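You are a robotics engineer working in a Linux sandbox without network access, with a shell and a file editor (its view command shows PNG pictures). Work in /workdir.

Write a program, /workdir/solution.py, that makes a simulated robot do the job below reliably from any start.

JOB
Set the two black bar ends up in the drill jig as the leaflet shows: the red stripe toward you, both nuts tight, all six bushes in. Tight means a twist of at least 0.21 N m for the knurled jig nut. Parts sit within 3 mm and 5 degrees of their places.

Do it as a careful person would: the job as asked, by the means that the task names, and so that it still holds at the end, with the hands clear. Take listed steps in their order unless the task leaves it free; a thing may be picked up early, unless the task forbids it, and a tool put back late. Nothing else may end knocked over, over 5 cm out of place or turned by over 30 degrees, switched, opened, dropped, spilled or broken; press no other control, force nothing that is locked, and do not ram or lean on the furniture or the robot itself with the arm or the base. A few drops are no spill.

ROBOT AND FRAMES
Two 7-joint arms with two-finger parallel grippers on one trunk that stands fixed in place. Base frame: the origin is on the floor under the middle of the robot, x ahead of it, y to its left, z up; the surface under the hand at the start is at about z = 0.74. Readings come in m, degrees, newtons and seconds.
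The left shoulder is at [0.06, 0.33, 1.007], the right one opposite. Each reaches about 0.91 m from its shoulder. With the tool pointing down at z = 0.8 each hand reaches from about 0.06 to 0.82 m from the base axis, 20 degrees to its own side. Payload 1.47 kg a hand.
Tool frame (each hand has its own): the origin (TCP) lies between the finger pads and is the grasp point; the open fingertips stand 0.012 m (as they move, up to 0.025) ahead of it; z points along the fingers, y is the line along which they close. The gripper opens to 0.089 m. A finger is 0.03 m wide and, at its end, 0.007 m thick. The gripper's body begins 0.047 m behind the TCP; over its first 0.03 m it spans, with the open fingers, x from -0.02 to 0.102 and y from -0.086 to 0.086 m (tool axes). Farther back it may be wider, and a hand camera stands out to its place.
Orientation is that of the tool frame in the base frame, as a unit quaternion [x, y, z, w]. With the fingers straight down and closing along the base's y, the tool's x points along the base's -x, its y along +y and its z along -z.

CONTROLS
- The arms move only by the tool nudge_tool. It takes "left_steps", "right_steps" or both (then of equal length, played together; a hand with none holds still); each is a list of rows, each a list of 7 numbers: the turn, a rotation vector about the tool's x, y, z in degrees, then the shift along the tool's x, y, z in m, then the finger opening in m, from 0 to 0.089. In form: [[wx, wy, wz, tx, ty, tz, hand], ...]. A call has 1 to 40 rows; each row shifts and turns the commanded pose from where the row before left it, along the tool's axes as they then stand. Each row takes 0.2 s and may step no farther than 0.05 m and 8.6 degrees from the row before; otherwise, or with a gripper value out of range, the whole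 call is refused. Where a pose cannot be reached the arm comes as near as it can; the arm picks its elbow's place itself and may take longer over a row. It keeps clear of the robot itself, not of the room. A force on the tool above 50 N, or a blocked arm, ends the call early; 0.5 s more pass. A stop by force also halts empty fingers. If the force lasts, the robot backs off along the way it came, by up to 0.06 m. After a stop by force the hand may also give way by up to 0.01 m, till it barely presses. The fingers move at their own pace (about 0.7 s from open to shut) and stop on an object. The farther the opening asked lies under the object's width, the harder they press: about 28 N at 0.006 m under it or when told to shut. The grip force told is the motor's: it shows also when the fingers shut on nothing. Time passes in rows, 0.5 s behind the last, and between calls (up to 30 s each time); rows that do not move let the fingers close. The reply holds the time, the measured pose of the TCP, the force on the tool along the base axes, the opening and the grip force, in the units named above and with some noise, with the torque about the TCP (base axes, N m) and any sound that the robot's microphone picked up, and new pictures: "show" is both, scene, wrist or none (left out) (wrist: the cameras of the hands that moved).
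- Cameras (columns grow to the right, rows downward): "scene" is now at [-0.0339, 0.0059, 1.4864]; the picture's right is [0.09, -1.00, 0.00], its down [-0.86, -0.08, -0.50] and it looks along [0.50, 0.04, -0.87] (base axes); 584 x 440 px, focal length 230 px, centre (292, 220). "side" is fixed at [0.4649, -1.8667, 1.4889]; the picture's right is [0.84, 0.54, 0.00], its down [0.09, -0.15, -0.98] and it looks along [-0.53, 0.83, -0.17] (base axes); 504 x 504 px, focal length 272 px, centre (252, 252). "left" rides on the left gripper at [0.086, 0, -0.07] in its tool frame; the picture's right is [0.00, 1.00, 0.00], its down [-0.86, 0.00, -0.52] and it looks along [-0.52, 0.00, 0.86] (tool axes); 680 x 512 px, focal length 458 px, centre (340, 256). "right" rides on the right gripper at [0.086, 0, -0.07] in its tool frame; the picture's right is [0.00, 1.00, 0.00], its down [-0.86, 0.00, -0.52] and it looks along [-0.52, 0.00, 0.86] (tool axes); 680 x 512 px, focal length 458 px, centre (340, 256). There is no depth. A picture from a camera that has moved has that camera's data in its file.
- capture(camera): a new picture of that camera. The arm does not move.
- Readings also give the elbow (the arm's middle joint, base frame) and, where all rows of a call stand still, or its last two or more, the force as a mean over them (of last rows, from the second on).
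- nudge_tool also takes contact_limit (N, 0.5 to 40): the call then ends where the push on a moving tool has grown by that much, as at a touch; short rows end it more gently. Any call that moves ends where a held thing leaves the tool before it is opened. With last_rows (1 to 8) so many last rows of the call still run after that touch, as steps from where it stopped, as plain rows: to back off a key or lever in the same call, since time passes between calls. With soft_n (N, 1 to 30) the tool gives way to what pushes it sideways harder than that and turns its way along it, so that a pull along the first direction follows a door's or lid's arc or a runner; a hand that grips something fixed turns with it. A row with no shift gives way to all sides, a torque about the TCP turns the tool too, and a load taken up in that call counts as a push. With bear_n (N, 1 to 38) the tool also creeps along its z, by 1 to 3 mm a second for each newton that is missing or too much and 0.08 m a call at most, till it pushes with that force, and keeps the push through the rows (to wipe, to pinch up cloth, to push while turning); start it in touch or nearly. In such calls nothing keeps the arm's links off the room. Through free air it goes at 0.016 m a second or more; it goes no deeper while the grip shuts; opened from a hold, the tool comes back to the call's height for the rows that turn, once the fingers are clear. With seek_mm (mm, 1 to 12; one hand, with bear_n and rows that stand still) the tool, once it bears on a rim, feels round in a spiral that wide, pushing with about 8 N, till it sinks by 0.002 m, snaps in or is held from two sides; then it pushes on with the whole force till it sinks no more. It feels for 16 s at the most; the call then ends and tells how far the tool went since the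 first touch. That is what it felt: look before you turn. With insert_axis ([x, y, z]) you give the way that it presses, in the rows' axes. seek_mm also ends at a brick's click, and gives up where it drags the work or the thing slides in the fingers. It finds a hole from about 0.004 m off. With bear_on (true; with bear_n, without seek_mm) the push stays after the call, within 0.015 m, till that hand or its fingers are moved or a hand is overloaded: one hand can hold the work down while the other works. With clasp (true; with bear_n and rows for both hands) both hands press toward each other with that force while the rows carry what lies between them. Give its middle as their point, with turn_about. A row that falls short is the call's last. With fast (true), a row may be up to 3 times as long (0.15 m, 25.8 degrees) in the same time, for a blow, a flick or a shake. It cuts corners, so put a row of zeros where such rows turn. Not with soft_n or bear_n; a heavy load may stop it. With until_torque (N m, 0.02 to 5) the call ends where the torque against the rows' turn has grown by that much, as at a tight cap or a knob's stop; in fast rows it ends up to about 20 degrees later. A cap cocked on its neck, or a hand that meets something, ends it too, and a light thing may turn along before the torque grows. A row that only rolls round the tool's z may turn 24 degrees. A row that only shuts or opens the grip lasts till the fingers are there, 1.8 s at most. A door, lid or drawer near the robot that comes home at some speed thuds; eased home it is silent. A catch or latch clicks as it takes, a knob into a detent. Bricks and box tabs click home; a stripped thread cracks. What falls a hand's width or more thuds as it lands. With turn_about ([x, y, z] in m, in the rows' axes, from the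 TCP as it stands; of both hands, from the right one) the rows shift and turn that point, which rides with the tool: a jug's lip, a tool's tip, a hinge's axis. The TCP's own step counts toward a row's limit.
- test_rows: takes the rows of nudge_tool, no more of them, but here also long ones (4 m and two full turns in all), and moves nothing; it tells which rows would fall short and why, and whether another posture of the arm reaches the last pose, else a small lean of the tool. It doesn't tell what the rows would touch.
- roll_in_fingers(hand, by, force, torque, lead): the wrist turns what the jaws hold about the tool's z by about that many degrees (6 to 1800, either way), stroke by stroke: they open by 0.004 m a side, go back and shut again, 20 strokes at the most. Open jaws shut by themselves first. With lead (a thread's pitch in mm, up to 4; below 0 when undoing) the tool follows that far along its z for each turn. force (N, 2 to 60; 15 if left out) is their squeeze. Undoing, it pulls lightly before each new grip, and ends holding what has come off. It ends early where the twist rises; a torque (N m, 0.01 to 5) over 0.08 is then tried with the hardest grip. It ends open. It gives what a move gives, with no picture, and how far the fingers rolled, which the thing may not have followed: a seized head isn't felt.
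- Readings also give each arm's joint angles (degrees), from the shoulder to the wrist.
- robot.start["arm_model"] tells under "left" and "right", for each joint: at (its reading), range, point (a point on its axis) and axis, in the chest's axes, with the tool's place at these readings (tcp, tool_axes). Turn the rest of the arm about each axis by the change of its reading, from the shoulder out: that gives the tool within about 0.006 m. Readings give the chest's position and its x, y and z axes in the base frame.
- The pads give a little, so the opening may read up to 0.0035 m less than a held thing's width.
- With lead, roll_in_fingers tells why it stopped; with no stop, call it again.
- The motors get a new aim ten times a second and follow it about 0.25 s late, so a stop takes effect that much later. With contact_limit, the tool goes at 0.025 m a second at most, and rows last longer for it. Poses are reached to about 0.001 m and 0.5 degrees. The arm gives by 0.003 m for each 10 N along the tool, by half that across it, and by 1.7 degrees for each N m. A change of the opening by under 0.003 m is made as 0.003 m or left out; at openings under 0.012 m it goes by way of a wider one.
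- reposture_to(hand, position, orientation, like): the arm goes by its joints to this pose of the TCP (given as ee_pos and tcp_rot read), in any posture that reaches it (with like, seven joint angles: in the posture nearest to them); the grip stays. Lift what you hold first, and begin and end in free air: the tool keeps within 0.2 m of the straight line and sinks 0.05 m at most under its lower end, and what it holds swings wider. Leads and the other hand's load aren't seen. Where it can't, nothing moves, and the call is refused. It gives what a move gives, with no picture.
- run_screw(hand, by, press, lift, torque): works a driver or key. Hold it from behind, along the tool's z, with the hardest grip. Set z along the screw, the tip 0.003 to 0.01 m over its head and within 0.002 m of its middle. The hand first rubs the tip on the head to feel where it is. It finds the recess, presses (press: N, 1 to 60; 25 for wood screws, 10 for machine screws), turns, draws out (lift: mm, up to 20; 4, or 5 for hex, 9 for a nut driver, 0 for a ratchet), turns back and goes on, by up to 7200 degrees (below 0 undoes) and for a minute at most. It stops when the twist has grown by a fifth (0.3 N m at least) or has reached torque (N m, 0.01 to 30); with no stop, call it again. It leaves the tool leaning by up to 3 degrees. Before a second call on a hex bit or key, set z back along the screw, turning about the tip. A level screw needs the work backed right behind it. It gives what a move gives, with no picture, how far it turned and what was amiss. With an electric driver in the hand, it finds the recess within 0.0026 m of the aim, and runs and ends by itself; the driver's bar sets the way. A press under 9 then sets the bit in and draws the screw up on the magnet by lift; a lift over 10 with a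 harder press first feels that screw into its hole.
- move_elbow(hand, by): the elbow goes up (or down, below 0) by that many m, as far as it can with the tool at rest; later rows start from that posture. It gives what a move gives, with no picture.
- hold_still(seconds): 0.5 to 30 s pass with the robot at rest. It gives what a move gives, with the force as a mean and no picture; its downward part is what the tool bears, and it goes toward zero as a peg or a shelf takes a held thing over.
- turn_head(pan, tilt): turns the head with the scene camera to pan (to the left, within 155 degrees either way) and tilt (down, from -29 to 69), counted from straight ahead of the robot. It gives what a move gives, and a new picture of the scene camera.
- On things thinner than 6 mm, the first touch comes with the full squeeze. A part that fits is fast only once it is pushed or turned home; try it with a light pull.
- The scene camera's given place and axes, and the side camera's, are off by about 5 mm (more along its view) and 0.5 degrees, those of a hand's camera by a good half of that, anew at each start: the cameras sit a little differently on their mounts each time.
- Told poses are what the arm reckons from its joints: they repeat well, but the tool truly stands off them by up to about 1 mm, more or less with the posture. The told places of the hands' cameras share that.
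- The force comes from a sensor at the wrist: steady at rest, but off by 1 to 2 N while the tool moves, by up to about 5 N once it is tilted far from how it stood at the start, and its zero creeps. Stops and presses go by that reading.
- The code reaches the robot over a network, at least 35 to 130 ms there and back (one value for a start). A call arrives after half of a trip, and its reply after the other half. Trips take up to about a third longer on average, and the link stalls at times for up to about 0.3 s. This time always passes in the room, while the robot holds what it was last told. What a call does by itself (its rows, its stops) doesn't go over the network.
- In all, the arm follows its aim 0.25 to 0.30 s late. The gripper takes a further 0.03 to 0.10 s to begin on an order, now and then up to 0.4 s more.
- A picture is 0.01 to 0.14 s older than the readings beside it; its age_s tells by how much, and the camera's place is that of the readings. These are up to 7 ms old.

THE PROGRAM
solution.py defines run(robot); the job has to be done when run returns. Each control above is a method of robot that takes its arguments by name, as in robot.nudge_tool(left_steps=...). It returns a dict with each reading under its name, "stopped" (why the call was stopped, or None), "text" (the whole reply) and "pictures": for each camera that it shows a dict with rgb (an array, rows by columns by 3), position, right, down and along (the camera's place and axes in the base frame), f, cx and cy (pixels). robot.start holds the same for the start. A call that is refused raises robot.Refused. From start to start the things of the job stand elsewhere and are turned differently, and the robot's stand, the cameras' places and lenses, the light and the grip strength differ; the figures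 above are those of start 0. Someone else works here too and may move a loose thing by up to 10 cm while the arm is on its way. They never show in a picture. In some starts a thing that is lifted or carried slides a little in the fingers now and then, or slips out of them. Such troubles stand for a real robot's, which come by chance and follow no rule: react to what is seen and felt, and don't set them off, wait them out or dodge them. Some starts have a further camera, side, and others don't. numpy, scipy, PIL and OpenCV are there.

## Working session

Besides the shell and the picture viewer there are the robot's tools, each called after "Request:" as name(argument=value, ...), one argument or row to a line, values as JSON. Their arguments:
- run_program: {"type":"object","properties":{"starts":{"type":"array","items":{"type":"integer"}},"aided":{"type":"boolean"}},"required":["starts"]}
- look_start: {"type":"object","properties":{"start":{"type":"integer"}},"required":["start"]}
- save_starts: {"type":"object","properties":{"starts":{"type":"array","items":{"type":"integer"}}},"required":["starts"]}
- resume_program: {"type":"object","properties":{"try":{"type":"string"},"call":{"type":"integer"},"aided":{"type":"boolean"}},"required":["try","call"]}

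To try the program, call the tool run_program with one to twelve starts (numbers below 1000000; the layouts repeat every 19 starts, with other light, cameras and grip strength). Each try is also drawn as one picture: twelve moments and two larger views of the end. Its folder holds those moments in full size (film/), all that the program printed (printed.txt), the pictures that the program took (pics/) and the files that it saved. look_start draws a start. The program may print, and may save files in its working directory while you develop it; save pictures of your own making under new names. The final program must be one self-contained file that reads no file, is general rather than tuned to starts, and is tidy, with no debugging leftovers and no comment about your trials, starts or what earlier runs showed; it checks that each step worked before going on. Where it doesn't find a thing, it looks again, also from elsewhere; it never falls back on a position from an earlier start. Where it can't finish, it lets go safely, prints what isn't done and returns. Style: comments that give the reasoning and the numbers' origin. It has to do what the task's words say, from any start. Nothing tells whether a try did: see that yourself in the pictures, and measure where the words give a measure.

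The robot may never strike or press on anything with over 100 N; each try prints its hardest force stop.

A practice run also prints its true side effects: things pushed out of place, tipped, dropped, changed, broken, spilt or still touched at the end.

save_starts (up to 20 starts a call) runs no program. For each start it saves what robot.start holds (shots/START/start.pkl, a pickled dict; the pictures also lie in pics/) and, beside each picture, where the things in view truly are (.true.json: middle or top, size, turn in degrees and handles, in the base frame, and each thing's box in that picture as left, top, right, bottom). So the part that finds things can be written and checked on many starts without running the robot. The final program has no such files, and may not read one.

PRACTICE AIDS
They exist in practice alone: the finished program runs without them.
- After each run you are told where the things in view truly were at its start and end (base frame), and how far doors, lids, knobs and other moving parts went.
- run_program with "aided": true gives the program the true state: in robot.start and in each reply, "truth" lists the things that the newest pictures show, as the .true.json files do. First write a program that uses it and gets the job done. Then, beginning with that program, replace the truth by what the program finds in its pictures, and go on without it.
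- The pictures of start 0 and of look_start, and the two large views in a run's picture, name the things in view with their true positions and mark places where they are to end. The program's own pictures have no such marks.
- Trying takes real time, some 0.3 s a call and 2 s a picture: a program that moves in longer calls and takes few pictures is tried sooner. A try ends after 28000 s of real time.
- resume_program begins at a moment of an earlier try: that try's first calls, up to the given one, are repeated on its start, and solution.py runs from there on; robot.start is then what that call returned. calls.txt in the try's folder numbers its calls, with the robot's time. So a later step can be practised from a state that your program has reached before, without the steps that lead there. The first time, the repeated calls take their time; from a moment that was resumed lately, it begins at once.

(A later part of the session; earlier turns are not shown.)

```bash
cd /workdir && for d in runs/032_*; do echo "== $d"; ls $d | head -30 | tr '\n' ' '; echo; cat $d/printed.txt | head -40; done
```

```text
== runs/032_start70
calls.txt film film.png fits.pkl log.txt pics printed.txt solution.py state_110.z state_241.z state_42.z state_64.z state_88.z views.pkl 
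Trying to put in the left bar end: the bar end isn't where it was.
Trying to put in the left bar end: test.
Trying to put in the right bar end: test.
Trying to put in the right bar end: the left arm finds no clear way to [0.39 0.22 0.91].
Trying to put in the right bar end: the left arm finds no clear way to [0.39 0.22 0.91].
Trying to put in the right bar end: the left arm finds no clear way to [0.39 0.22 0.91].
Trying to put in the right bar end: the left arm finds no clear way to [0.39 0.22 0.91].
Trying to put in the right bar end: the left arm finds no clear way to [0.39 0.22 0.91].
Trying to put in the right bar end: the left arm finds no clear way to [0.39 0.22 0.91].
Trying to put in the right bar end: the left arm finds no clear way to [0.39 0.22 0.91].
Trying to put in the right bar end: the left arm finds no clear way to [0.39 0.22 0.91].
Trying to put in the right bar end: the left arm finds no clear way to [0.39 0.22 0.91].
Giving up, since there is no way to put in the right bar end.  Not done: put in the right bar end; put in the left sleeve; put in the right sleeve; put in the bridge plate; put in the left washer; put in the right washer; put in the left nut; put in the right nut; tighten the left nut; tighten the right nut; tighten the left nut; put in the left small bush; put in the right small bush; put in the left middle bush; put in the right middle bush; put in the left large bush; put in the right large bush.
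== runs/032_start76
calls.txt film film.png fits.pkl log.txt pics printed.txt solution.py state_129.z state_324.z state_42.z state_502.z state_64.z state_88.z views.pkl 
Trying to put in the right saddle: the saddle isn't where it was.
Trying to put in the left bar end: test.
Trying to put in the left bar end: test.
Trying to put in the right bar end: test.
Trying to put in the right bar end: the bar end has left the fingers.
Trying to put in the right bar end: the bar end has left the fingers.
== runs/032_start78
calls.txt film film.png fits.pkl log.txt pics printed.txt solution.py state_101.z state_122.z state_331.z state_41.z state_468.z state_63.z views.pkl 
Trying to put in the left saddle: the saddle isn't where it was.
Trying to put in the left bar end: test.
Trying to put in the left bar end: test.
Trying to put in the left bar end: the bar end has left the fingers.
Trying to put in the right bar end: test.
Trying to put in the right bar end: test.
== runs/032_start81
calls.txt film film.png fits.pkl log.txt pics printed.txt solution.py state_113.z state_137.z state_318.z state_466.z state_49.z state_71.z views.pkl 
Trying to put in the left saddle: the saddle isn't where it was.
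Trying to put in the left bar end: test.
Trying to put in the left bar end: the bar end has left the fingers.
Trying to put in the right bar end: test.
Trying to put in the right bar end: test.
== runs/032_start87
calls.txt film film.png fits.pkl log.txt pics printed.txt solution.py state_108.z state_253.z state_41.z state_424.z state_64.z state_85.z views.pkl 
Trying to put in the left bar end: the bar end has left the fingers.
Trying to put in the left bar end: the bar end has left the fingers.
Trying to put in the right bar end: test.
Trying to put in the right bar end: the bar end has left the fingers.
Trying to put in the right bar end: the right hand was stopped: stopped in row 5 (right hand): the held thing left the tool; the commanded pose is now the measured one.
```

```bash
cd /workdir && cat src/p0_head.py src/p1_arm.py src/p5_rig.py
```

```text
"""Sets two black bar ends up in the drill jig, in the order of the leaflet.

Everything is found with the two hand cameras: colour gives a part's rough
place, and its edges, fitted to a model of its shape, give the exact one.
Lengths are in metres and poses are 4 x 4 matrices in the base frame.  The
parts' and the gripper's sizes were measured in close pictures of them.
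"""
from contextlib import suppress
from dataclasses import dataclass
from functools import cache, cached_property
from itertools import islice, product

import cv2
import numpy as np
from scipy.spatial import ConvexHull, cKDTree
from scipy.spatial.transform import Rotation

MM = 0.001
BENCH = 0.74                # height of the bench top
HANDS = ("left", "right")
UP = np.array([0.0, 0.0, 1.0])
RANDOM = np.random.default_rng(0)


class Trouble(Exception):
    """A step didn't work; the text says what was seen or felt."""


class Lost(Trouble):
    """A part has got away, and may lie anyhow."""


class OutOfReach(Trouble):
    """An arm can't get to a pose, and hasn't tried to."""


# --------------------------------------------------------------------- poses

def pose(x=0.0, y=0.0, z=0.0, yaw=0.0, pitch=0.0, roll=0.0):
    """A shift, and turns in degrees about z, then the new y, then the new x."""
    out = np.eye(4)
    out[:3, :3] = Rotation.from_euler("ZYX", [yaw, pitch, roll], degrees=True).as_matrix()
    out[:3, 3] = x, y, z
    return out


def tool_pose(x, y, z, yaw=0.0, lean=0.0):
    """Fingers down, the camera facing along yaw; lean lowers the camera's look."""
    return pose(x, y, z, yaw, lean) @ np.diag([-1.0, 1.0, -1.0, 1.0])


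def shifted(frame, shift):
    out = frame.copy()
    out[:3, 3] += shift
    return out


def at_height(frame, z):
    return shifted(frame, UP * (z - frame[2, 3]))


def apply(frame, points):
    return points @ frame[:3, :3].T + frame[:3, 3]


def inverse(frame):
    return np.linalg.inv(frame)


def yaw_of(frame):
    return np.degrees(np.arctan2(frame[1, 0], frame[0, 0]))


def upright(frame):
    return frame[2, 2] > 0.9


def lowest(shape, frame):
    return apply(frame, shape.corners)[:, 2].min()


def turn_between(first, second):
    """The turn from one pose to another, in degrees about the first one's axes."""
    return Rotation.from_matrix(first[:3, :3].T @ second[:3, :3]).as_rotvec(degrees=True)


def distance(first, second):
    return np.linalg.norm(first[:3, 3] - second[:3, 3])


def unit(vectors):
    return vectors / np.maximum(np.linalg.norm(vectors, axis=-1, keepdims=True), 1e-12)
# ---------------------------------------------------------------------- arms

def tip_length(opening):
    """How far the fingertips stand ahead of the TCP: they swing on 55 mm links."""
    return np.sqrt(0.055 ** 2 - (opening / 2 - 0.009) ** 2) - 0.030


def hand_balls(opening):
    """Balls (x, y, z, radius in the tool frame) that enclose the hand."""
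    half, tip = opening / 2, tip_length(opening)
    balls = [(-0.042, 0, -0.100, 0.028), (0.088, 0, -0.075, 0.024)]     # back box, camera
    for side in (1, -1):
        balls += [(0, side * (half + 0.004), tip - 0.014, 0.017),       # finger
                  (0, side * (half + 0.026), tip - 0.068, 0.025),       # knuckle
                  (0, side * 0.022, -0.075, 0.036), (0, side * 0.012, -0.125, 0.043)]
    return np.array(balls)


class Arm:
    """One arm's kinematics, for many postures at a time (angles in radians)."""

    # The third joint's angle sets where the elbow is; these are the ones tried.
    SWIVELS = np.radians([0, 20, -20, 40, -40, 60, -60, 80, -80])

    def __init__(self, start, hand):
        model = start["arm_model"][hand]
        chest, origin = np.array(start["chest axes"]).T, np.array(start["chest position"])
        self.zero = np.radians(model["at"])
        self.limits = np.radians(model["range"])
        self.points = np.array(model["point"]) @ chest.T + origin
        self.axes = unit(np.array(model["axis"]) @ chest.T)
        self.shoulder = self.points[1]
        self.tool = np.eye(4)
        self.tool[:3, :3] = Rotation.from_matrix(chest @ np.array(model["tool_axes"]).T).as_matrix()
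        self.tool[:3, 3] = chest @ model["tcp"] + origin

    def forward(self, angles):
        """The tool's poses, and a point on and the direction of each joint's axis."""
        frames = np.tile(np.eye(4), (len(angles), 1, 1))
        points, axes = [], []
        for joint, (point, axis) in enumerate(zip(self.points, self.axes)):
            points.append(frames[:, :3, :3] @ point + frames[:, :3, 3])
            axes.append(frames[:, :3, :3] @ axis)
            cross = np.cross(np.eye(3), axis)
            by = (angles[:, joint] - self.zero[joint])[:, None, None]
            step = np.tile(np.eye(4), (len(angles), 1, 1))
            step[:, :3, :3] += np.sin(by) * cross + (1 - np.cos(by)) * (cross @ cross)
            step[:, :3, 3] = point - step[:, :3, :3] @ point
            frames = frames @ step
        return frames @ self.tool, np.stack(points, 1), np.stack(axes, 1)

    def postures(self, goals):
        """Angles [goal, swivel, joint] that reach the goals, and which of them do."""
        shape = (len(goals), len(self.SWIVELS))
        goals = np.repeat(np.array(goals), shape[1], axis=0)
        away = goals[:, :2, 3] - self.shoulder[:2]
        angles = np.tile(np.radians([0.0, 15, 0, 100, 0, 65, 0]), (len(goals), 1))
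        angles[:, 2] = np.tile(self.SWIVELS, shape[0])
        angles[:, 0] = self.axes[0, 2] * np.arctan2(away[:, 1], away[:, 0]) - angles[:, 2]
        for count in range(30):
            tools, points, axes = self.forward(angles)
            turn = Rotation.from_matrix(goals[:, :3, :3] @ tools[:, :3, :3].transpose(0, 2, 1))
            miss = np.hstack([goals[:, :3, 3] - tools[:, :3, 3], 0.3 * turn.as_rotvec()])
            if count == 0:              # the wrist alone takes up the yaw
                angles[:, 6] = (turn.as_rotvec() * axes[:, 6]).sum(1)
                continue
            moves = np.concatenate([np.cross(axes, tools[:, None, :3, 3] - points), 0.3 * axes], 2)
            moves[:, 2] = 0
            square = moves.transpose(0, 2, 1) @ moves + 1e-4 * np.eye(6)
            step = (moves @ np.linalg.solve(square, miss[..., None]))[..., 0]
            angles += step * np.minimum(1, 0.4 / (np.abs(step).max(1, keepdims=True) + 1e-12))
        angles = (angles + np.pi) % (2 * np.pi) - np.pi
        # Stay 3 degrees off the stops, so that fine moves remain possible, and
        # keep the elbow bent: near the stretched arm (under 30 degrees) it is clumsy.
        spare = np.minimum(angles - self.limits[:, 0], self.limits[:, 1] - angles).min(1)
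        good = (np.abs(miss).max(1) < 2e-4) & (spare > np.radians(3)) & (angles[:, 3] > np.radians(30))
        return angles.reshape(*shape, 7), good.reshape(shape)

    def lifted(self, posture):
        """A like posture with the tool 0.15 m higher, or the same one if there is none."""
        angles, good = self.postures([shifted(self.forward(posture[None])[0][0], UP * 0.15)])
        return min(angles[good], key=lambda other: np.abs(other - posture).sum(), default=posture)

    def balls(self, angles, carried):
        """Centres [posture, ball, 3] and radii of the arm and of balls on the tool."""
        tools, points, axes = self.forward(angles)
        shoulder, upper, elbow, wrist, flange = (points[:, i] for i in (1, 2, 3, 4, 6))
        along = axes[:, 4] * np.sign(((wrist - elbow) * axes[:, 4]).sum(1))[:, None]
        corner = wrist - 0.3425 * along             # where the forearm's axis begins
        head = flange - 0.097 * tools[:, :3, 2]     # the top of the last joint
        # The links bulge out sideways at the joints, each to one side of the arm.
        links = [(shoulder, 0.09), (0.7 * shoulder + 0.3 * upper + 0.06 * axes[:, 1], 0.065),
                 (0.3 * shoulder + 0.7 * upper, 0.06), (elbow - 0.03 * axes[:, 3], 0.06),
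                 (elbow + 0.07 * axes[:, 3], 0.06), (corner + 0.06 * axes[:, 3], 0.06),
                 (corner + 0.09 * along, 0.065), (corner + 0.18 * along, 0.055),
                 (wrist - 0.07 * along - 0.055 * axes[:, 5], 0.055),
                 (wrist - 0.06 * axes[:, 5], 0.055), (wrist + 0.012 * axes[:, 5], 0.052),
                 (head + 0.008 * axes[:, 5], 0.052), (flange - 0.03 * tools[:, :3, 2], 0.046)]
        on_tool = carried[:, :3] @ tools[:, :3, :3].transpose(0, 2, 1) + tools[:, None, :3, 3]
        centres = np.concatenate([np.stack([c for c, _ in links], 1), on_tool], 1)
        return centres, np.concatenate([[r for _, r in links], carried[:, 3]])
# ---------------------------------------------------------------- the robot

OPEN = 0.089
CARRY = 0.91        # the TCP's height on the way: the longest part then clears the studs by 20 mm
OVER_ALL = JIG_TOP + (STUD_TOP + 8) * MM    # nothing on the bench but the leaflets is as tall
ELBOW = slice(1, 8)     # of the balls that enclose an arm, those from the upper arm to the forearm
STRAY = 20 * MM         # the arm places its elbow itself, up to so far from where it is asked to


def by_cost(postures, costs):
    """The postures that are of use, the best first."""
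    return [postures[index] for index in np.argsort(costs) if np.isfinite(costs[index])]


class Room:
    """What the arms have to keep off: the wall on the left, and the leaflets."""

    def __init__(self, views):
        self.find_bench(views)
        self.leaflets = cKDTree(np.zeros((0, 3)))
        self.area = None

    def find_bench(self, views):
        """Gives the cells of the map where the bare bench shows.  The wall stands 15 mm beyond its left edge."""
        bench = largest(grow(grow(chart(views, "bench", BENCH), -2), 2), "bench")
        self.edge = np.percentile(np.where(bench, MAP[..., 1], -1).max(1)[bench.any(1)], 90)
        self.wall = self.edge + 15 * MM
        return bench

    def survey(self, views):
        """Finds the part of the bench where things may lie, and the leaflets behind it."""
        bench = self.find_bench(views)
        # Its front edge doesn't show all along: the parts block may hide it, and
        # for up to a third of its length the floor before it has the same colour.
        wooden = bench | grow(grow(chart(views, "beech", BLOCK_TOP), -2), 2)
        front = np.percentile(np.where(wooden, MAP[..., 0], 9).min(0)[wooden.any(0)], 55)
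        top = chart(views, "any", BENCH) & (MAP[..., 0] > front) & (MAP[..., 1] < self.edge - 0.005)
        # The leaflets are all that is over 60 mm wide behind the jig.
        jig = MAP[largest(chart(views, "green", JIG_TOP), "jig")].mean(0)
        covered = top & ~bench & (MAP[..., 0] > jig[0] + 0.085)
        wide = covered & grow(cv2.morphologyEx(covered.astype(np.uint8), cv2.MORPH_OPEN, np.ones((31, 31))), 6)
        self.area = grow(top & ~np.maximum.accumulate(wide), -7)
        # They are 265 mm tall and lean back by 20 degrees.
        columns = np.flatnonzero(wide.any(0))[::2]
        foot = MAP[wide.argmax(0)[columns], columns] + UP * BENCH
        slope = np.outer(np.arange(0, 0.27, 0.005), (np.tan(np.radians(20)), 0, 1))
        self.leaflets = cKDTree((foot[:, None] + slope).reshape(-1, 3))

    def blank_leaflets(self, views):
        """The parts that are drawn on the leaflets look much like real ones, so those pixels don't count."""
        for view in views:
            pixels = view.project(self.leaflets.data)[0]
            columns, rows = pixels[view.inside(pixels, 0)].astype(int).T
            mask = np.zeros_like(view.clear)
            mask[rows, columns] = True
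            view.clear &= ~grow(grow(mask, 12), -10)

    def gaps(self, centres, radii):
        """How far balls are from the wall and the leaflets."""
        near = self.leaflets.query(centres, distance_upper_bound=0.15)[0]
        return np.minimum(self.wall - centres[..., 1], near) - radii


class Hand:
    """One arm with its gripper and camera.  The two hands share the newest readings."""

    def __init__(self, robot, name, readings):
        self.robot, self.name, self.readings = robot, name, readings
        self.arm, self.camera = Arm(robot.start, name), Camera()
        self.side = 1 if name == "left" else -1
        self.opening = OPEN             # as last asked for
        self.aim = self.tool            # the pose last asked for; rows start from there
        self.part = self.grip = None    # what it holds, and how
        self.room = self.other = None
        self.at_work = True             # if not, plans count on the other arm's making way
        # Out of the other arm's way: the left hand goes up, since the wall is beside it.
        self.berth = tool_pose(0.42, 0.30, 1.5, 180, 50) if name == "left" else tool_pose(0.30, -0.42, 1.15, 60)
        self.parked = self.arm.postures([self.berth])[0][:, 0]

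    def read(self, what):
        return np.array(self.readings[f"{self.name}_{what}"])

    @property
    def tool(self):
        out = shifted(np.eye(4), self.read("ee_pos"))
        out[:3, :3] = Rotation.from_quat(self.read("tcp_rot")).as_matrix()
        return out

    frame = tool                        # as the base of what it holds

    @property
    def angles(self):
        return np.radians(self.read("joint angles"))

    def call(self, control, **arguments):
        reply = getattr(self.robot, control)(**arguments)
        self.readings.update(reply)
        if self.part and not self.grip.fits(self.read("width")):
            part = self.part
            self.let_go(None)
            self.aim = self.tool
            raise Lost(f"the {part} has left the fingers")
        return reply

    def let_go(self, base):
        """Notes that what it held now rests on base."""
        self.part.pass_to(base)
        self.part = self.grip = None

    def nudge(self, rows, **options):
        rows = [[float(value) for value in (*row, self.opening)] for row in rows]
        return self.call("nudge_tool", **{f"{self.name}_steps": rows}, **options)

    def rows_to(self, goal, step):
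        turn, shift = turn_between(self.aim, goal), goal[:3, 3] - self.aim[:3, 3]
        count = int(np.clip(np.ceil(max(np.linalg.norm(shift) / step, np.linalg.norm(turn) / 8)), 1, 40))
        turned = Rotation.from_rotvec(np.outer(np.arange(count) / count, turn), degrees=True)
        return [(*turn / count, *shift / count @ self.aim[:3, :3] @ axes) for axes in turned.as_matrix()]

    def move(self, goal, step=0.025):
        """Goes straight to a pose through free air, by so much a row."""
        rows, self.aim = self.rows_to(goal, step), goal
        stopped = self.nudge(rows)["stopped"]
        if stopped:
            self.aim = self.tool
            raise Trouble(f"the {self.name} hand was stopped: {stopped}")

    def feel(self, goal, step, force):
        """Goes straight toward a pose till it meets so many N; tells whether it did."""
        way = unit(goal[:3, 3] - self.aim[:3, 3])
        rows, self.aim = self.rows_to(goal, step), goal
        touched = self.nudge(rows, contact_limit=force)["stopped"] is not None
        if touched:                     # the aim stays on its line, as far along as the tool got
            self.aim = shifted(goal, way * (way @ (self.tool[:3, 3] - goal[:3, 3])))
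        return touched

    def wipe(self, shift, force):
        """Presses on what lies just below with so many N, and slides along."""
        self.nudge([*np.zeros((4, 6)), *self.rows_to(shifted(self.aim, shift), 3 * MM)], bear_n=force)
        self.aim = self.tool

    def settle(self, goal):
        """Goes to a pose, and takes out some of the up to 1 mm that the arm misses it by."""
        self.move(goal, 3 * MM)
        for _ in range(3):
            miss = (self.tool[:3, 3] - goal[:3, 3]) * (1, 1, 0)
            if np.linalg.norm(miss) < 0.45 * MM:
                return
            self.aim = shifted(self.aim, 0.6 * miss)
            self.move(goal)

    def set_fingers(self, opening):
        self.opening = float(np.clip(opening, 0, OPEN))
        self.nudge(np.zeros((2, 6)))
        return float(self.read("width"))

    def view(self, reply):
        return View(reply["pictures"][self.name], self.camera, self.tool, float(self.read("width")))

    def look(self):
        """Takes a picture once the arm has come to rest."""
        return self.view(self.nudge(np.zeros((1, 6)), show="wrist"))

    # Longer ways are gone by the joints, since only so the elbow's place can be chosen.

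    def balls(self, angles, opening=None):
        """The arm with the hand as it is and what it holds, or with the empty hand at some opening."""
        carried = hand_balls(opening or self.read("width"))
        if self.part and not opening:
            corners = apply(self.part.place, self.part.shape.corners)
            carried = np.vstack([carried, np.pad(corners, ((0, 0), (0, 1)))])
        return self.arm.balls(angles, carried)

    def gaps(self, angles, opening=None):
        """For each posture, how far the arm is from the room and the other arm, and its lowest point."""
        centres, radii = self.balls(angles, opening)
        others, their_radii = self.other.balls(self.other.angles[None] if self.at_work else self.other.parked)
        apart = np.linalg.norm(centres[:, :, None] - others[0], axis=3) - their_radii
        gaps = np.minimum(self.room.gaps(centres, radii), apart.min(2) - radii - 0.02)
        # Under a leaning hand the wrist (balls 8 to 11) may come low; the rest of the arm stays over everything.
        heights = centres[..., 2] - radii
        gaps[:, :12] = np.minimum(gaps[:, :12], heights[:, :12] - np.repeat([OVER_ALL, BENCH + 0.05], [8, 4]))
        return gaps, heights.min(1)

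    def rate(self, goals, opening):
        """The postures [goal, swivel] for the goals, and their costs (infinite: of no use)."""
        angles, good = self.arm.postures(goals)
        gaps = self.gaps(angles[good], opening)[0]
        limits = self.arm.limits
        spare = np.minimum(angles[good] - limits[:, 0], limits[:, 1] - angles[good]).min(1)
        least, elbow = gaps.min(1), gaps[:, ELBOW].min(1)
        cramped = np.exp(-least / 0.015) + np.exp(-elbow / 0.04) + np.exp(-spare / 0.2)
        costs = np.full(good.shape, np.inf)
        costs[good] = np.where((least > 0) & (elbow > STRAY), 4 * cramped + 0.5 * np.abs(angles[good][:, 2]), np.inf)
        return angles, costs

    def passable(self, stops):
        """Whether the way through some postures keeps 15 mm off everything and the elbow 25, or as its ends do."""
        stops = [self.angles, *stops]
        gaps, heights = self.gaps(np.vstack([np.linspace(a, b, 25) for a, b in zip(stops, stops[1:])]))
        return heights.min() > min(OVER_ALL, heights[0] - MM) and all(
            least.min() > min(wanted, least[0] - 2 * MM, least[-1] - 2 * MM)
            for least, wanted in ((gaps.min(1), 15 * MM), (gaps[:, ELBOW].min(1), STRAY + 5 * MM)))

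    def travel(self, goal, *later):
        """Goes to a pose, in a posture that also suits the poses that are to follow."""
        angles, costs = self.rate([goal, *later], self.read("width") + MM)
        costs = costs.max(0) + 0.2 * np.abs(angles[0] - self.angles)[:, :6].sum(1)
        for end in by_cost(angles[0], costs)[:3]:
            for stops in self.routes(end):
                if self.passable(stops) and all(self._reposture(stop) for stop in stops):
                    return
        raise OutOfReach(f"the {self.name} arm finds no clear way to {goal[:3, 3].round(3)}")

    def routes(self, end):
        """Ways to a posture: straight, or over a high place where the wrist can roll freely; then with a lift too."""
        yield [end]
        hubs, costs = self.rate([tool_pose(0.38, self.side * 0.17, 1.05)], OPEN)
        first, last = self.angles[6], end[6]
        detours = [[np.append(hub[:6], roll) for roll in rolls] for hub in by_cost(hubs[0], costs[0])
                   for rolls in ([(first + last) / 2], [first], [last], [first, last])]
        for up, down, stops in product(([], [self.arm.lifted(self.angles)]), ([], [self.arm.lifted(end)]),
                                       [*detours, []]):
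            yield [*up, *stops, *down, end]

    def _reposture(self, angles):
        goal = self.arm.forward(angles[None])[0][0]
        try:
            stopped = self.call("reposture_to", hand=self.name, position=goal[:3, 3].tolist(),
                                orientation=Rotation.from_matrix(goal[:3, :3]).as_quat().tolist(),
                                like=np.degrees(angles).tolist())["stopped"]
        except self.robot.Refused:
            return False
        finally:
            self.aim = goal if distance(goal, self.tool) < 2 * MM else self.tool
        if stopped:
            raise Trouble(f"the {self.name} arm was stopped on its way: {stopped}")
        return True

    def park(self):
        self.travel(self.berth)
        self.at_work, self.other.at_work = False, True
```

```bash
cd /workdir && cat src/p6_parts.py
```

```text
# ----------------------------------------------------------------- the parts

@dataclass
class Grip:
    """A way to hold a part."""
    width: float            # between the pads
    tool: np.ndarray        # the tool, in the part's frame
    pinch: np.ndarray       # the middle of the contact, in the tool's frame
    cost: float

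    @property
    def wide(self):
        """The opening on the way there and back: 3.5 mm to spare on either side."""
        return self.width + 7 * MM

    @property
    def shut(self):
        """The opening that gives the full squeeze."""
        return self.width - 7 * MM

    def fits(self, opening):
        """Whether the part is between the pads, which give by up to 3.5 mm."""
        return -4.5 * MM < opening - self.width < 1.5 * MM

    def suits(self, frame):
        """Whether the hand is off the bench, leans under 70 degrees and closes within 52 of level."""
        tool = frame @ self.tool
        return tool[2, 2] < -0.34 and abs(tool[2, 1]) < 0.79 and lowest(hand_shape(self.wide), tool) > BENCH + 0.3 * MM

    def clears(self, shape):
        """Whether the hand touches the part with its pads alone."""
        return hand_shape(self.width + 2 * MM).gap(apply(inverse(self.tool), shape.skin)) > 0


def way_out(tool):
    """The steepest way that keeps a part in the middle between open fingers, as the shift for each m of rise."""
    up = UP - tool[:3, 1] * tool[2, 1]
    return up / up[2]


def stations(tool):
    """The poses on the way down to a grip: at the height for carrying, at 90 mm over it, and there."""
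    return [at_height(tool, CARRY), shifted(tool, way_out(tool) * 0.09), tool]


ASIDE = 5               # the cost of a grip that serves only to set a part down elsewhere
ROUND = 15              # a round part is tried from every 15 degrees


def pinch(width, z, yaw=0, x=0, y=0, pitch=0, roll=0, lean=0, off=0, depth=5, cost=0):
    """A grip on a point of a part, which lies depth behind the fingertips and off from their middle (mm).

    yaw, pitch and roll turn the line along which the fingers close; lean turns the hand about that line.
    """
    contact = pose(off * MM, 0, tip_length(width * MM) - depth * MM)
    line = pose(x * MM, y * MM, z * MM, yaw, pitch, roll)
    return Grip(width * MM, line @ tool_pose(0, 0, 0, lean=lean) @ inverse(contact), contact, cost)


def leant(width, z, offs=(2, 5, 8, 11), cost=ASIDE, **line):
    """Taken with the hand leant one way and set down with it leant the other, a part is turned over.

    The nearer to a corner of the pads it is held, the farther the hand can lean over the bench.
    """
    return [pinch(width, z, lean=lean, off=side * off, depth=4, cost=cost + off / 4, **line)
            for lean in range(5, 360, 10) for off in offs for side in (1, -1)]


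def end_to_end(length):
    """This takes a round part that has rolled up against something."""
    return [pinch(length, length / 2, roll=90, off=off, depth=3, cost=ASIDE + 2) for off in (0, 11, -11)]


def nips(part):
    """Grips that get no more than a corner of the pads round some of a part as it lies; the deepest first."""
    skin, grips = part.skin, []
    square = cv2.minAreaRect(skin[:, :2].astype(np.float32))[2]
    for yaw, lean in product(square + np.arange(0, 360, 15), (0, 10, -10, 20, -20, 40, -40, 60, -60)):
        # The pads are 30 mm wide, and their lower corner stays 1 mm over what the part lies on.
        height = skin[:, 2].min() + (1 + 15 * abs(np.sin(np.radians(lean)))) * MM
        ahead = pose(yaw=yaw)[:3, 0]
        along = skin @ ahead
        for out in np.array([9, 6, 3, 0, -4, -9]) * MM:
            for place in (along.min() - out, along.max() + out):
                tips = shifted(tool_pose(0, 0, height, yaw, lean), place * ahead)
                x, y, z = apply(inverse(tips), skin).T
                inset = np.minimum(15 * MM - np.abs(x), -z)
                if inset.max() < 3 * MM:
                    continue
                low, high = y[inset > -MM].min(), y[inset > -MM].max()
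                depth = min(inset[np.abs(y - side) < 0.5 * MM].max() for side in (low, high))
                width = np.ceil((high - low) / MM) * MM
                if depth > 2 * MM and 8 * MM < width < OPEN - 7 * MM:
                    tool = inverse(part.frame) @ tips @ pose(y=(low + high) / 2, z=-tip_length(width))
                    grips.append(Grip(width, tool, pose(), abs(lean) / 20 - min(depth / MM, 7)))
    return sorted(grips, key=lambda grip: grip.cost)


@dataclass(eq=False)
class Kind:
    name: str
    shape: Shape
    colour: str
    repeats: int                # it is the same after every so many degrees about its z
    grips: list
    depth: float                # mm from where it enters its seat to where it is let go,
    stop: float = 0.0           # and from there to where it is home
    rests: tuple = ((0, 0),)    # pitch and roll when it stands as it should, and when it has fallen over
    tumbles: list = ()          # the grips for when it has
    rocks: tuple = ()           # pitch and roll from which it rocks upright by itself

    @cached_property
    def turns(self):
        return [pose(yaw=yaw) for yaw in range(0, 360, self.repeats)]

    @cached_property
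    def fallen_grips(self):
        return [grip for grip in self.tumbles if grip.clears(self.shape)]

    def stances(self, rest, z, step):
        """Its poses in one of its ways to rest at the height z, with the yaw in steps."""
        tilt = pose(pitch=rest[0], roll=rest[1])
        span = self.repeats if upright(tilt) else 360
        return [pose(z=z - lowest(self.shape, tilt), yaw=yaw) @ tilt for yaw in range(0, span, step)]

    def settled(self, frame):
        """Its pose once it has been let go on the bench in some pose."""
        standing = pose(*frame[:2, 3], yaw=yaw_of(frame)) @ self.stances(self.rests[0], BENCH, 360)[0]
        return standing if upright(frame) else frame


def bush(name, radius, bore, colour):
    """A bush looks round, but its pin goes into the plate only within 15 degrees of every quarter turn.

    The pads hold it 8 mm off their middle, which keeps them clear of its neighbour.
    """
    return Kind(name, bush_shape(radius, bore), colour, 90,
                [pinch(2 * radius, 18, yaw, off=-8) for yaw in range(0, 90, 15)], 11,
                rests=((0, 0), (90, 0), (180, 0)),
                tumbles=leant(2 * radius, 18) + leant(2 * radius - 4, 4, (8, 11)) + end_to_end(22))


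# On its side a spigot rests on its collar and its post's end.
SPIGOT = Kind("spigot", spigot_shape(), "metal", ROUND, [pinch(22, 35)], 16,
              rests=((0, 0), (101.3, 0), (180, 0)), tumbles=leant(22, 40) + leant(30, 21, (2, 8)) + end_to_end(48))
# In its pocket a saddle can be held only by its ends: beside it stands a stud.
SADDLE = Kind("saddle", saddle_shape(), "metal", 180, [pinch(30, 16, 90), pinch(44, 21, cost=ASIDE)], 8,
              rests=((0, 0), (90, 0), (0, 90), (180, 0)), tumbles=leant(44, 17) + leant(44, 11) + leant(30, 10, yaw=90))
# Held by the ring, a bar end is put on the spigot most exactly.  Held by the tube, it can be rolled by 63 degrees
# before a finger meets the bench: from its back onto its side, or from its side to 23 degrees off upright,
# which is past its tipping point at 35.  Held by the bent end, it can be rolled all the way, if the arm has room.
BAR = Kind("bar end", bar_shape(), "black", 360,
           [grip for yaw in (0, 180) for grip in (pinch(32.6, 11, yaw), pinch(22, 10, yaw, x=60, cost=ASIDE))], 22,
           rests=((1.3, 0), (3.6, 85.7), (3.6, -85.7), (-8, 140), (-10, 180)), rocks=((4.6, 23), (4.6, -23)),
           tumbles=[pinch(22, 12.5, yaw, x=x, roll=roll, cost=ASIDE + abs(x - 60) / 20)
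                    for x, yaw, roll in product((35, 60, 80), (0, 180), range(0, 360, 30))]
           + [pinch(22, 12.5, yaw, x=34, roll=roll, depth=3, cost=ASIDE) for yaw in (0, 180) for roll in (54, -54)]
           + [pinch(22, 33, x=122, pitch=-40.5, roll=roll, lean=lean, off=off, cost=ASIDE)
              for roll, lean, off in product((90, -90), range(0, 360, 15), (8, -8))])
SLEEVE = Kind("sleeve", ring_shape(0, 35, 10, 5), "red", ROUND, [pinch(20, 27)], STUD_TOP,
              rests=((0, 0), (90, 0)), tumbles=leant(20, 25) + end_to_end(35))
PLATE = Kind("bridge plate", plate_shape(), "metal", 360,
             [pinch(56, 8, yaw, y=y, cost=abs(y) / 10) for y in range(-30, 31, 10) for yaw in (90, -90)], STUD_TOP - 35)
# The fingertips have more friction than the bench, so from 8 N on the plate slides along under them.
PRESSES = [pinch(30, 12, yaw, depth=-0.5) for yaw in range(0, 360, 90)]
# A washer is so thin that the fingertips reach 4 mm past it where they can; it then slides down the last
# of its stud by itself.  Where it lies flat, they go down till they touch what it lies on.
FLUSH = pinch(23, 6.5, cost=4)
WASHER = Kind("washer", ring_shape(0, 5, 11.5, 5), "metal", ROUND, [pinch(23, 1), FLUSH], STUD_TOP - 54, stop=7,
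              rests=((0, 0), (90, 0)), tumbles=leant(23, 2.5, cost=0))
# A nut slides down its stud to where the thread begins.
NUT = Kind("nut", nut_shape(), "black", ROUND, [pinch(29.5, 11)], STUD_TOP - 60, stop=8,
           rests=((0, 0), (49, 0), (90, 0), (180, 0)), tumbles=leant(29.5, 13) + leant(29.5, 10.5) + end_to_end(17))
BUSHES = SMALL, MIDDLE, LARGE = (bush("small bush", 6, 2.7, "metal"), bush("middle bush", 7, 3.7, "black"),
                                 bush("large bush", 8, 4.7, "brass"))

# What stands in the parts block: how far from its middle, either way, and how high over its top (mm).
IN_BLOCK = {SPIGOT: (150, -15), WASHER: (205, 9), SMALL: (100, -10), MIDDLE: (60, -10), LARGE: (20, -10)}


@dataclass(eq=False)
class Step:
    """Putting a part in its seat (in the jig's frame, or for a bush in the plate's), or tightening it there."""
    kind: Kind
    seat: np.ndarray
    tighten: bool = False

    def __str__(self):
        side = {-1: "right ", 0: "", 1: "left "}[np.sign(self.seat[1, 3])]
        return f"{'tighten' if self.tighten else 'put in'} the {side}{self.kind.name}"


def pair(kind, x, y, z, yaw=0):
    return [Step(kind, pose(x * MM, side * y * MM, z * MM, yaw)) for side in (1, -1)]


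# In the leaflet's order (mm).  The first nut is gone over again, in case the second one has eased it.
# The small bushes lie farthest from the stripe; all fit 45 degrees off the way they stand in the block.
NUTS = pair(NUT, POCKET_X, STUD_Y, 52)
STEPS = [*pair(SPIGOT, HOLE_X, LANE_Y, -16), *pair(SADDLE, POCKET_X, LANE_Y, -8), *pair(BAR, HOLE_X, LANE_Y, 10.3),
         *pair(SLEEVE, POCKET_X, STUD_Y, 0), Step(PLATE, pose(POCKET_X * MM, 0, 35 * MM)),
         *pair(WASHER, POCKET_X, STUD_Y, 47), *NUTS, *[Step(NUT, NUTS[i].seat, tighten=True) for i in (0, 1, 0)],
         *pair(SMALL, 18, LANE_Y, 1, 45), *pair(MIDDLE, 0, LANE_Y, 1, 45), *pair(LARGE, -18, LANE_Y, 1, 45)]


class Part(Thing):
    def __init__(self, kind, frame, base=None, askew=0):
        super().__init__(kind.shape, frame, base)
        self.kind = kind
        self.askew = askew          # by how many degrees it may be tilted otherwise than is thought

    def __str__(self):
        return self.kind.name

    def fit(self, views, across, yaw, known, reach=6, starts=1):
        """Fits it where it rests, from so many mm and degrees off; gives the share of its edges met.

        A shiny side mirrors the wood, and a fit may catch on the top alone; so it can start from up to five places.
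        """
        slack = (across, across, 0.5 + self.askew / 3, self.askew, self.askew, yaw)
        shifts = np.array([(0, 0, 0), (1, 0, 0), (-1, 0, 0), (0, 1, 0), (0, -1, 0)]) * 0.75 * across * MM
        frames = [shifted(self.frame, shift) for shift in shifts[:starts]]
        return refit(self, frames, views, slack, known, pivot=pose(*self.frame[:3, 3]), reach=reach)


def likeness(part, share, views, known):
    """The share of edges met times the agreement in colour.

    It is 0.4 to 1 for a true part, and 0.25 at most for what only resembles one.
    """
    return share * agreement(part, part.kind.colour, views, known)


def matches(kind, views, known, grounds, rests):
    """What might be a kind of part among the things not known yet, each with its likeness; the best first.

    grounds are heights, each with an area of the map.
    """
    found = []
    for (z, area), rest in product(grounds, rests):
        for frame in search(kind.shape, kind.colour, kind.stances(rest, z, 4), views, known, area)[:4]:
            part = Part(kind, frame)
            if kind is PLATE:           # only the stripe tells its front from its back
                part.frame = max((frame, frame @ pose(yaw=180)),
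                                 key=lambda turned: agreement(Thing(STRIPE, turned), "red", views, []))
            found.append((likeness(part, part.fit(views, 3, 4, known), views, known), part))
    return sorted(found, key=lambda match: -match[0])


def puzzle_out(kind, starts, views, known):
    """The likeness and the part in its best pose, if it may lean on things at any angle.

    It is fitted freely from each start, and then from ever smaller shifts and turns of the best poses so far.
    """
    middle, size = pose(*kind.shape.skin.mean(0)), np.ptp(kind.shape.corners, axis=0).max()

    def match(frame):
        part = Part(kind, frame, askew=1)
        share = fit(part, views, (4, 4, 4, 12, 12, 12), known, pivot=frame @ middle, reach=12)
        return likeness(part, share, views, known), part

    found = [match(frame) for frame in starts]
    for spread in np.linspace(1, 0.2, 80):
        found.sort(key=lambda match: -match[0])
        jolt = twist(spread * RANDOM.normal(size=6) * np.repeat([5 * MM, 25 * MM / size], 3))
        found.append(match(found[RANDOM.integers(min(4, len(found)))][1].frame @ middle @ jolt @ inverse(middle)))
    score, part = max(found, key=lambda match: match[0])
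    if kind in (SLEEVE, WASHER) and part.frame[2, 2] < 0:       # their ends are alike
        part.frame = part.frame @ pose(z=kind.shape.corners[:, 2].max(), pitch=180)
    if kind.repeats <= 90:      # how a round part is turned about its axis doesn't show, so its y is taken as level
        part.frame = part.frame @ pose(yaw=np.degrees(np.arctan2(part.frame[2, 1], part.frame[2, 0])))
    part.frame = shifted(part.frame, UP * max(BENCH - lowest(part.shape, part.frame), 0))
    return score, part


def colour_met(part, frames, views):
    """For each of some poses of a part, how much of its colour the pictures show at its top."""
    core = part.shape.skin[part.shape.skin[:, 2] > part.shape.corners[:, 2].max() - 8 * MM] * (0.8, 0.8, 1)
    scores = np.zeros(len(frames))
    for view in views:
        pixels = view.project(np.array([apply(frame, core) for frame in frames]))[0].astype(np.float32)
        mask = view.mask(part.kind.colour).astype(np.float32)
        scores += cv2.remap(mask, pixels[..., 0], pixels[..., 1], cv2.INTER_LINEAR).mean(1)
    return scores


def strays(views, known, area):
    """Points in whatever else stands on the bench (nothing there is over 75 mm tall)."""
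    plain = [view.mask("bench") & ~view.mask("beech") for view in views]
    other = [grow(grow(view.clear & ~bench & ~view.covered(known, 4), -3), 3) for view, bench in zip(views, plain)]
    points, standing = [], area
    for z in BENCH + np.arange(2, 76, 4) * MM:
        standing = standing & np.any([view.on_map(mask, z) > 0.5 for view, mask in zip(views, other)], axis=0)
        standing &= np.all([view.on_map(grow(grow(mask, -4), 4), z) < 0.5 for view, mask in zip(views, plain)], axis=0)
        points.append(MAP[standing] + UP * z)
    return np.vstack(points)
```

```bash
cd /workdir && cat src/p7_bench.py
```

```text
# --------------------------------------------------------- knowing the bench

class Bench:
    """The two hands, and all that they have found on the bench."""

    def __init__(self, robot):
        readings = dict(robot.start)
        self.left, self.right = self.hands = [Hand(robot, name, readings) for name in HANDS]
        self.start_views = [hand.view(robot.start) for hand in self.hands]
        self.room = Room(self.start_views)
        for hand, other in zip(self.hands, self.hands[::-1]):
            hand.room, hand.other = self.room, other
        self.hand = self.left           # the one at work; the other is parked
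        self.jig = self.block = None
        self.jig_by = {}                # where each arm reckons the jig to be
        self.todo = list(STEPS)
        self.parts = []                 # those that are still to go in
        self.seated = []
        self.fallen = set()             # the kinds of part of which one may lie anyhow
        self.strays = np.zeros((0, 3))
        self.vacant = None              # the area in which nothing else stood at first
        self.whim = 0                   # after setbacks costs are varied by so much, so that other ways get a turn

    @property
    def known(self):
        return [thing for thing in (self.jig, self.block, *self.parts, *self.seated) if thing]

    @property
    def plate(self):
        """The bridge plate, once it is on the jig."""
        return next((part for part in self.seated if part.kind is PLATE), None)

    def survey(self, attempt):
        """Looks over the bench and finds what is on it."""
        self.change_to(self.left)
        views = self.overview(attempt)
        if self.left not in self.jig_by:
            self.room.survey(views + self.start_views)
            stances = [pose(z=JIG_TOP, yaw=yaw) for yaw in range(-20, 21, 2)]
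            self.jig = Thing(JIG, self.locate("jig", JIG, "green", stances, views, []))
            self.calibrate()
            self.room.survey(views + self.start_views)      # now to 2 mm instead of 8
        self.room.blank_leaflets(views)
        self.parts = [part for part in self.parts if part.base not in (None, self.block)]
        # Colours alone can't tell a part in its place in the block from one that has fallen across it.
        self.find_block(views, self.fallen if attempt % 2 == 0 else ())
        for kind in (PLATE, BAR, SLEEVE, SADDLE, NUT, *IN_BLOCK):
            for _ in range(self.missing(kind) * (kind not in self.fallen)):
                found = matches(kind, views, self.known, [(BENCH, self.room.area)], kind.rests[:1])
                self.parts += [part for score, part in found[:1] if score > 0.3]
        if self.vacant is not None:     # what is still missing has fallen, or has been knocked over
            for kind in dict.fromkeys(step.kind for step in self.todo):
                self.find_fallen(kind, views)
        self.strays = strays(views, self.known, self.room.area)
        if self.vacant is None:
            taken = cKDTree(self.strays[:, :2]).query(MAP[..., :2], distance_upper_bound=3 * MM)[0] < 1
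            self.vacant = self.room.area & ~grow(grow(taken, 6), -6)

    def overview(self, attempt):
        """Four pictures from 0.4 m up, two looking left and two right, show the whole work.

        What they have missed may show from farther ahead or farther back.
        """
        self.left.set_fingers(OPEN)
        spots = ((self.room.wall - 0.2, 90), (0.08, 90), (-0.05, -90), (0.2, -90))
        rows = (0.47, *((), (), (0.6,), (0.33,))[attempt % 4])
        return self.views_from([tool_pose(x, y, 1.08, yaw, lean=10) for x in rows for y, yaw in spots])

    def views_from(self, tools):
        """Pictures from those of some poses that the hand can get to."""
        views = []
        for tool in tools:
            with suppress(OutOfReach):
                self.hand.travel(tool)
                views.append(self.hand.look())
        return views

    def locate(self, name, shape, colour, stances, views, known):
        frames = search(shape, colour, stances, views, known, self.room.area)
        if not frames:
            raise Trouble(f"the {name} isn't to be seen")
        return frames[0]

    def change_to(self, hand):
        if hand.other.at_work:
            hand.other.park()
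        self.hand = hand
        if hand in self.jig_by:
            self.jig.frame = self.jig_by[hand]
        elif self.jig_by:
            self.calibrate()

    def calibrate(self):
        """Learns how a camera sits on its hand, from four pictures of the jig with only the wrist turned."""
        hand = self.hand
        away = self.jig.frame[:2, 3] - hand.arm.shoulder[:2]
        spot = hand.arm.shoulder[:2] + unit(away) * min(np.linalg.norm(away), 0.64)
        yaw = np.degrees(np.arctan2(away[1], away[0]))      # there the wrist would be at its stop
        views = self.views_from([tool_pose(*spot, 0.94, yaw + turn) for turn in (45, 135, 225, 315)])
        rough = self.jig.frame
        # The search widens, since a mount that is 8 mm off makes 30 px.
        # A true fit meets about 0.9 of the edges, a false one half of them.
        for reach in (14, 28, 42, 56) if len(views) > 2 else ():
            if fit(self.jig, views, (10, 10, 0, 0, 0, 2), self.known, reach=reach, calibrate=True) > 0.7:
                self.jig_by[hand] = self.jig.frame
                return
            self.jig.frame, hand.camera.mount = rough, np.eye(4)
        raise Trouble(f"the {hand.name} camera doesn't show the jig as it should be")

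    def find_block(self, views, but):
        """Finds the parts block, and what stands in it but for some kinds of part."""
        stances = [pose(z=BLOCK_TOP, yaw=yaw) for yaw in range(-20, 21)]
        block = self.block = Thing(BLOCK, self.locate("parts block", BLOCK, "beech", stances, views, [self.jig]))
        parts = [Part(kind, block.frame @ pose(0, side * y * MM, z * MM), block)
                 for kind, (y, z) in IN_BLOCK.items() for side in (1, -1)]
        fit(block, views, (3, 0, 0.5, 0, 0, 2), self.known + parts, reach=10)
        # The washers hide its ends, so the colours of what stands in it tell its place lengthwise.
        shifts = np.arange(-40, 41)
        frames = [block.frame @ pose(y=y * MM) for y in shifts]
        scores = np.array([colour_met(part, [frame @ part.place for frame in frames], views) for part in parts])
        best = np.argmax(scores.sum(0) - 0.01 * np.abs(shifts))
        block.frame = frames[best]
        for index in np.argsort(-scores[:, best]):
            # A full place scores 0.7 or more, an empty one 0.
            if scores[index, best] > 0.35 and self.missing(parts[index].kind) and parts[index].kind not in but:
                self.parts.append(parts[index])

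    def find_fallen(self, kind, views):
        """Finds the missing parts of a kind, however they lie: roughly in the overview, then from close by."""
        if self.missing(kind) == 0:
            return
        plates = [part for part in self.parts + self.seated if part.kind is PLATE]
        grounds = [(BENCH, self.vacant)]
        # It may lie on the block, on the plate, on the jig, or on what stands up to 35 mm high in the jig.
        for thing, top in [(self.block, 0), *product(plates, [12]), *product([self.jig], (0, 18, 35))]:
            area = thing.outside(MAP.reshape(-1, 3) + UP * thing.frame[2, 3]).reshape(MAP.shape[:2]) < 3 * MM
            grounds.append((thing.frame[2, 3] + top * MM, area))
        for view, plate in product(views, plates):
            view.look_past(plate)
        spots = []
        for _, rough in matches(kind, views, self.known, grounds, kind.rests):
            spot = rough.skin.mean(0) * (1, 1, 0)
            if len(spots) == 5 or self.missing(kind) == 0:
                break
            if not self.vacant[np.linalg.norm(MAP - spot, axis=2) < 2 * CELL].any() or any(
                    np.linalg.norm(spot - other) < 0.025 for other in spots):
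                continue
            spots.append(spot)
            close = self.close_views(spot, 0.92 if kind in (BAR, PLATE) else 0.88) or views
            for view, plate in product(close, plates):
                view.look_past(plate)
            near = [(z, area & (np.linalg.norm(MAP - spot, axis=2) < 0.1)) for z, area in grounds]
            resting = matches(kind, close, self.known, near, kind.rests)
            score, part = puzzle_out(kind, [rough.frame, *(part.frame for _, part in resting)], close, self.known)
            if resting and resting[0][0] > score - 0.03:        # then it lies flat, which tells its tilt best
                score, part = resting[0]
            if score > 0.35:
                self.parts.append(part)

    def close_views(self, spot, height):
        """Pictures of a spot from several sides, by whichever hand gets there."""
        for hand in self.hands:
            self.change_to(hand)
            hand.set_fingers(OPEN)
            views = self.views_from([shifted(tool_pose(0, 0, height, yaw), spot) for yaw in (45, 135, 225, 315)])
            if len(views) > 1:
                self.room.blank_leaflets(views)
                return views
        return []

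    def missing(self, kind):
        wanted = sum(step.kind is kind and not step.tighten for step in self.todo)
        return wanted - sum(part.kind is kind for part in self.parts)

    def in_sight(self, part, view):
        """Whether a picture should show enough of a part's edges to judge by, and strays hide few of them."""
        points = visible_edges(view, part, self.known)[0]
        sights = np.linspace(points, view.eye, 60)
        hidden = cKDTree(self.strays).query(sights, distance_upper_bound=3 * MM)[0].min(0) < 1
        return len(points) > 30 and hidden.mean() < 0.4

    # Choosing how to take hold

    def obstacles(self, part, around, reach=0.33):
        """Points on everything but a part, as far round a place as the hand reaches."""
        points = np.vstack([self.strays] + [thing.skin for thing in self.known if thing is not part])
        return points[np.linalg.norm(points[:, :2] - around[:2, 3], axis=1) < reach]

    def best_turn(self, hand, part, frame, grip, turns=None):
        """Of the like poses of a part at a place, the one in which a grip suits a hand best; and the cost."""
        points, shape = self.obstacles(part, frame), hand_shape(grip.wide)

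        def gap(tool):                  # the least one on the way down
            back, gaps = inverse(tool), [0.02]
            for height in (0, 0.012, 0.025, 0.045, 0.07):
                if gaps[-1] > 0:
                    gaps.append(shape.gap(apply(back, points - way_out(tool) * height)))
            return min(gaps)

        frames = [frame @ turn for turn in turns or part.kind.turns if grip.suits(frame @ turn)]
        gaps = np.array([gap(turned @ grip.tool) for turned in frames])
        frames, gaps = np.array(frames)[gaps > 0.5 * MM], gaps[gaps > 0.5 * MM]
        if len(frames) == 0:
            return np.inf, None
        tools = frames @ grip.tool
        angles, costs = hand.rate([station for tool in tools for station in stations(tool)], grip.wide)
        costs = costs.reshape(len(tools), 3, -1).max(1) + 0.1 * np.abs(angles[::3, :, 6] - hand.angles[6])
        slant = 5 * np.abs(tools[:, 2, 1]) + 4 * (1 + tools[:, 2, 2])
        costs = costs.min(1) + 6 * np.exp(-gaps / (3 * MM)) + slant + self.whim * RANDOM.random(len(tools))
        return costs.min(), frames[costs.argmin()]

    def holds(self, part, source, target, aside=False):
        """The ways to take a part that may do for a target too, the best first: cost, hand, grip and like pose."""
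        kind, holds = part.kind, []
        for grip in kind.grips if upright(source) and upright(target) else kind.fallen_grips:
            if (aside or grip.cost < ASIDE) and all(any(grip.suits(frame @ turn) for turn in kind.turns)
                                                    for frame in (source, target)):
                for hand in self.hands:
                    cost, frame = self.best_turn(hand, part, source, grip)
                    # A change of hands takes time, and the right one has farther to reach.
                    cost += grip.cost + 3 * (hand is not self.hand) + (hand is self.right)
                    if np.isfinite(cost):
                        holds.append((cost, hand, grip, frame))
        return sorted(holds, key=lambda hold: hold[0])

    def choose(self, part, holds, target):
        """The hand, grip and like pose of the hold that is best with a target, or None."""
        best = (np.inf, None)
        for cost, hand, grip, frame in holds:
            if cost < best[0]:
                cost += self.best_turn(hand, part, target, grip)[0]
            if cost < best[0]:
                best = cost, (hand, grip, frame)
        return best[1]

    def plan(self, part, source, target, aside=False):
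        return self.choose(part, self.holds(part, source, target, aside), target)

    def free_spots(self, part, rest):
        """Poses for a part on the bench: the roomiest, and of those the nearest to the jig, first."""
        ghosts = [apply(self.jig.frame @ step.seat, BAR.shape.skin) for step in STEPS if step.kind is BAR]
        taken = cKDTree(np.vstack([self.obstacles(part, self.jig.frame, 1), *ghosts, self.room.leaflets.data,
                                   MAP[grow(self.room.area, 16) & ~grow(self.room.area, 15)]])[:, :2])
        cells = MAP[::10, ::10][self.room.area[::10, ::10]]
        spots = []
        for stance in part.kind.stances(rest, BENCH, 30):
            outline = apply(stance, part.shape.skin[::len(part.shape.skin) // 60])
            room = taken.query((cells[:, None] + outline)[..., :2])[0].min(1)
            costs = 0.1 * np.linalg.norm(cells[:, :2] - self.jig.frame[:2, 3], axis=1) - np.minimum(room, 0.05)
            costs[room < 0.01] = np.inf
            while np.isfinite(costs.min()):
                cell = cells[costs.argmin()]
                spots.append((costs.min(), shifted(stance, cell)))
                costs[np.linalg.norm(cells - cell, axis=1) < 0.035] = np.inf
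        return [frame for _, frame in sorted(spots, key=lambda spot: spot[0])[:200]]

    def placings(self, part, source, rest):
        """The free spots that a part can be brought to, to rest in some way; each with the choice of hold."""
        spots = self.free_spots(part, rest)
        holds = self.holds(part, source, spots[0], aside=True) if spots else []
        for spot in spots:
            choice = self.choose(part, holds, spot)
            if choice:
                yield spot, choice

    def ways_to_drag(self, part):
        """Shifts along the bench that give a part at least 8 mm more room, the roomiest first."""
        points = np.vstack([self.obstacles(part, part.frame), self.room.leaflets.data,
                            MAP[np.abs(MAP[..., 1] - self.room.wall) < CELL]])
        around, beside = cKDTree(points), cKDTree(points[:, :2])
        skin, bench = part.skin[::len(part.skin) // 300 + 1], cKDTree(MAP[self.room.area][:, :2])
        near, room = around.query(skin)[0].min(), beside.query(skin[:, :2])[0].min()
        ways = []
        for yaw, length in product(range(0, 360, 15), np.array([15, 25, 40, 60]) * MM):
            shift = pose(yaw=yaw)[:3, 0] * length
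            gain = beside.query((skin + shift)[:, :2])[0].min() - room
            if (gain > 8 * MM and bench.query((skin.mean(0) + shift)[:2])[0] < CELL
                    and around.query(np.linspace(skin, skin + shift, 9))[0].min() > min(near, 4 * MM) - MM):
                ways.append((0.2 * length - gain, shift))
        return [shift for _, shift in sorted(ways, key=lambda way: way[0])]
```

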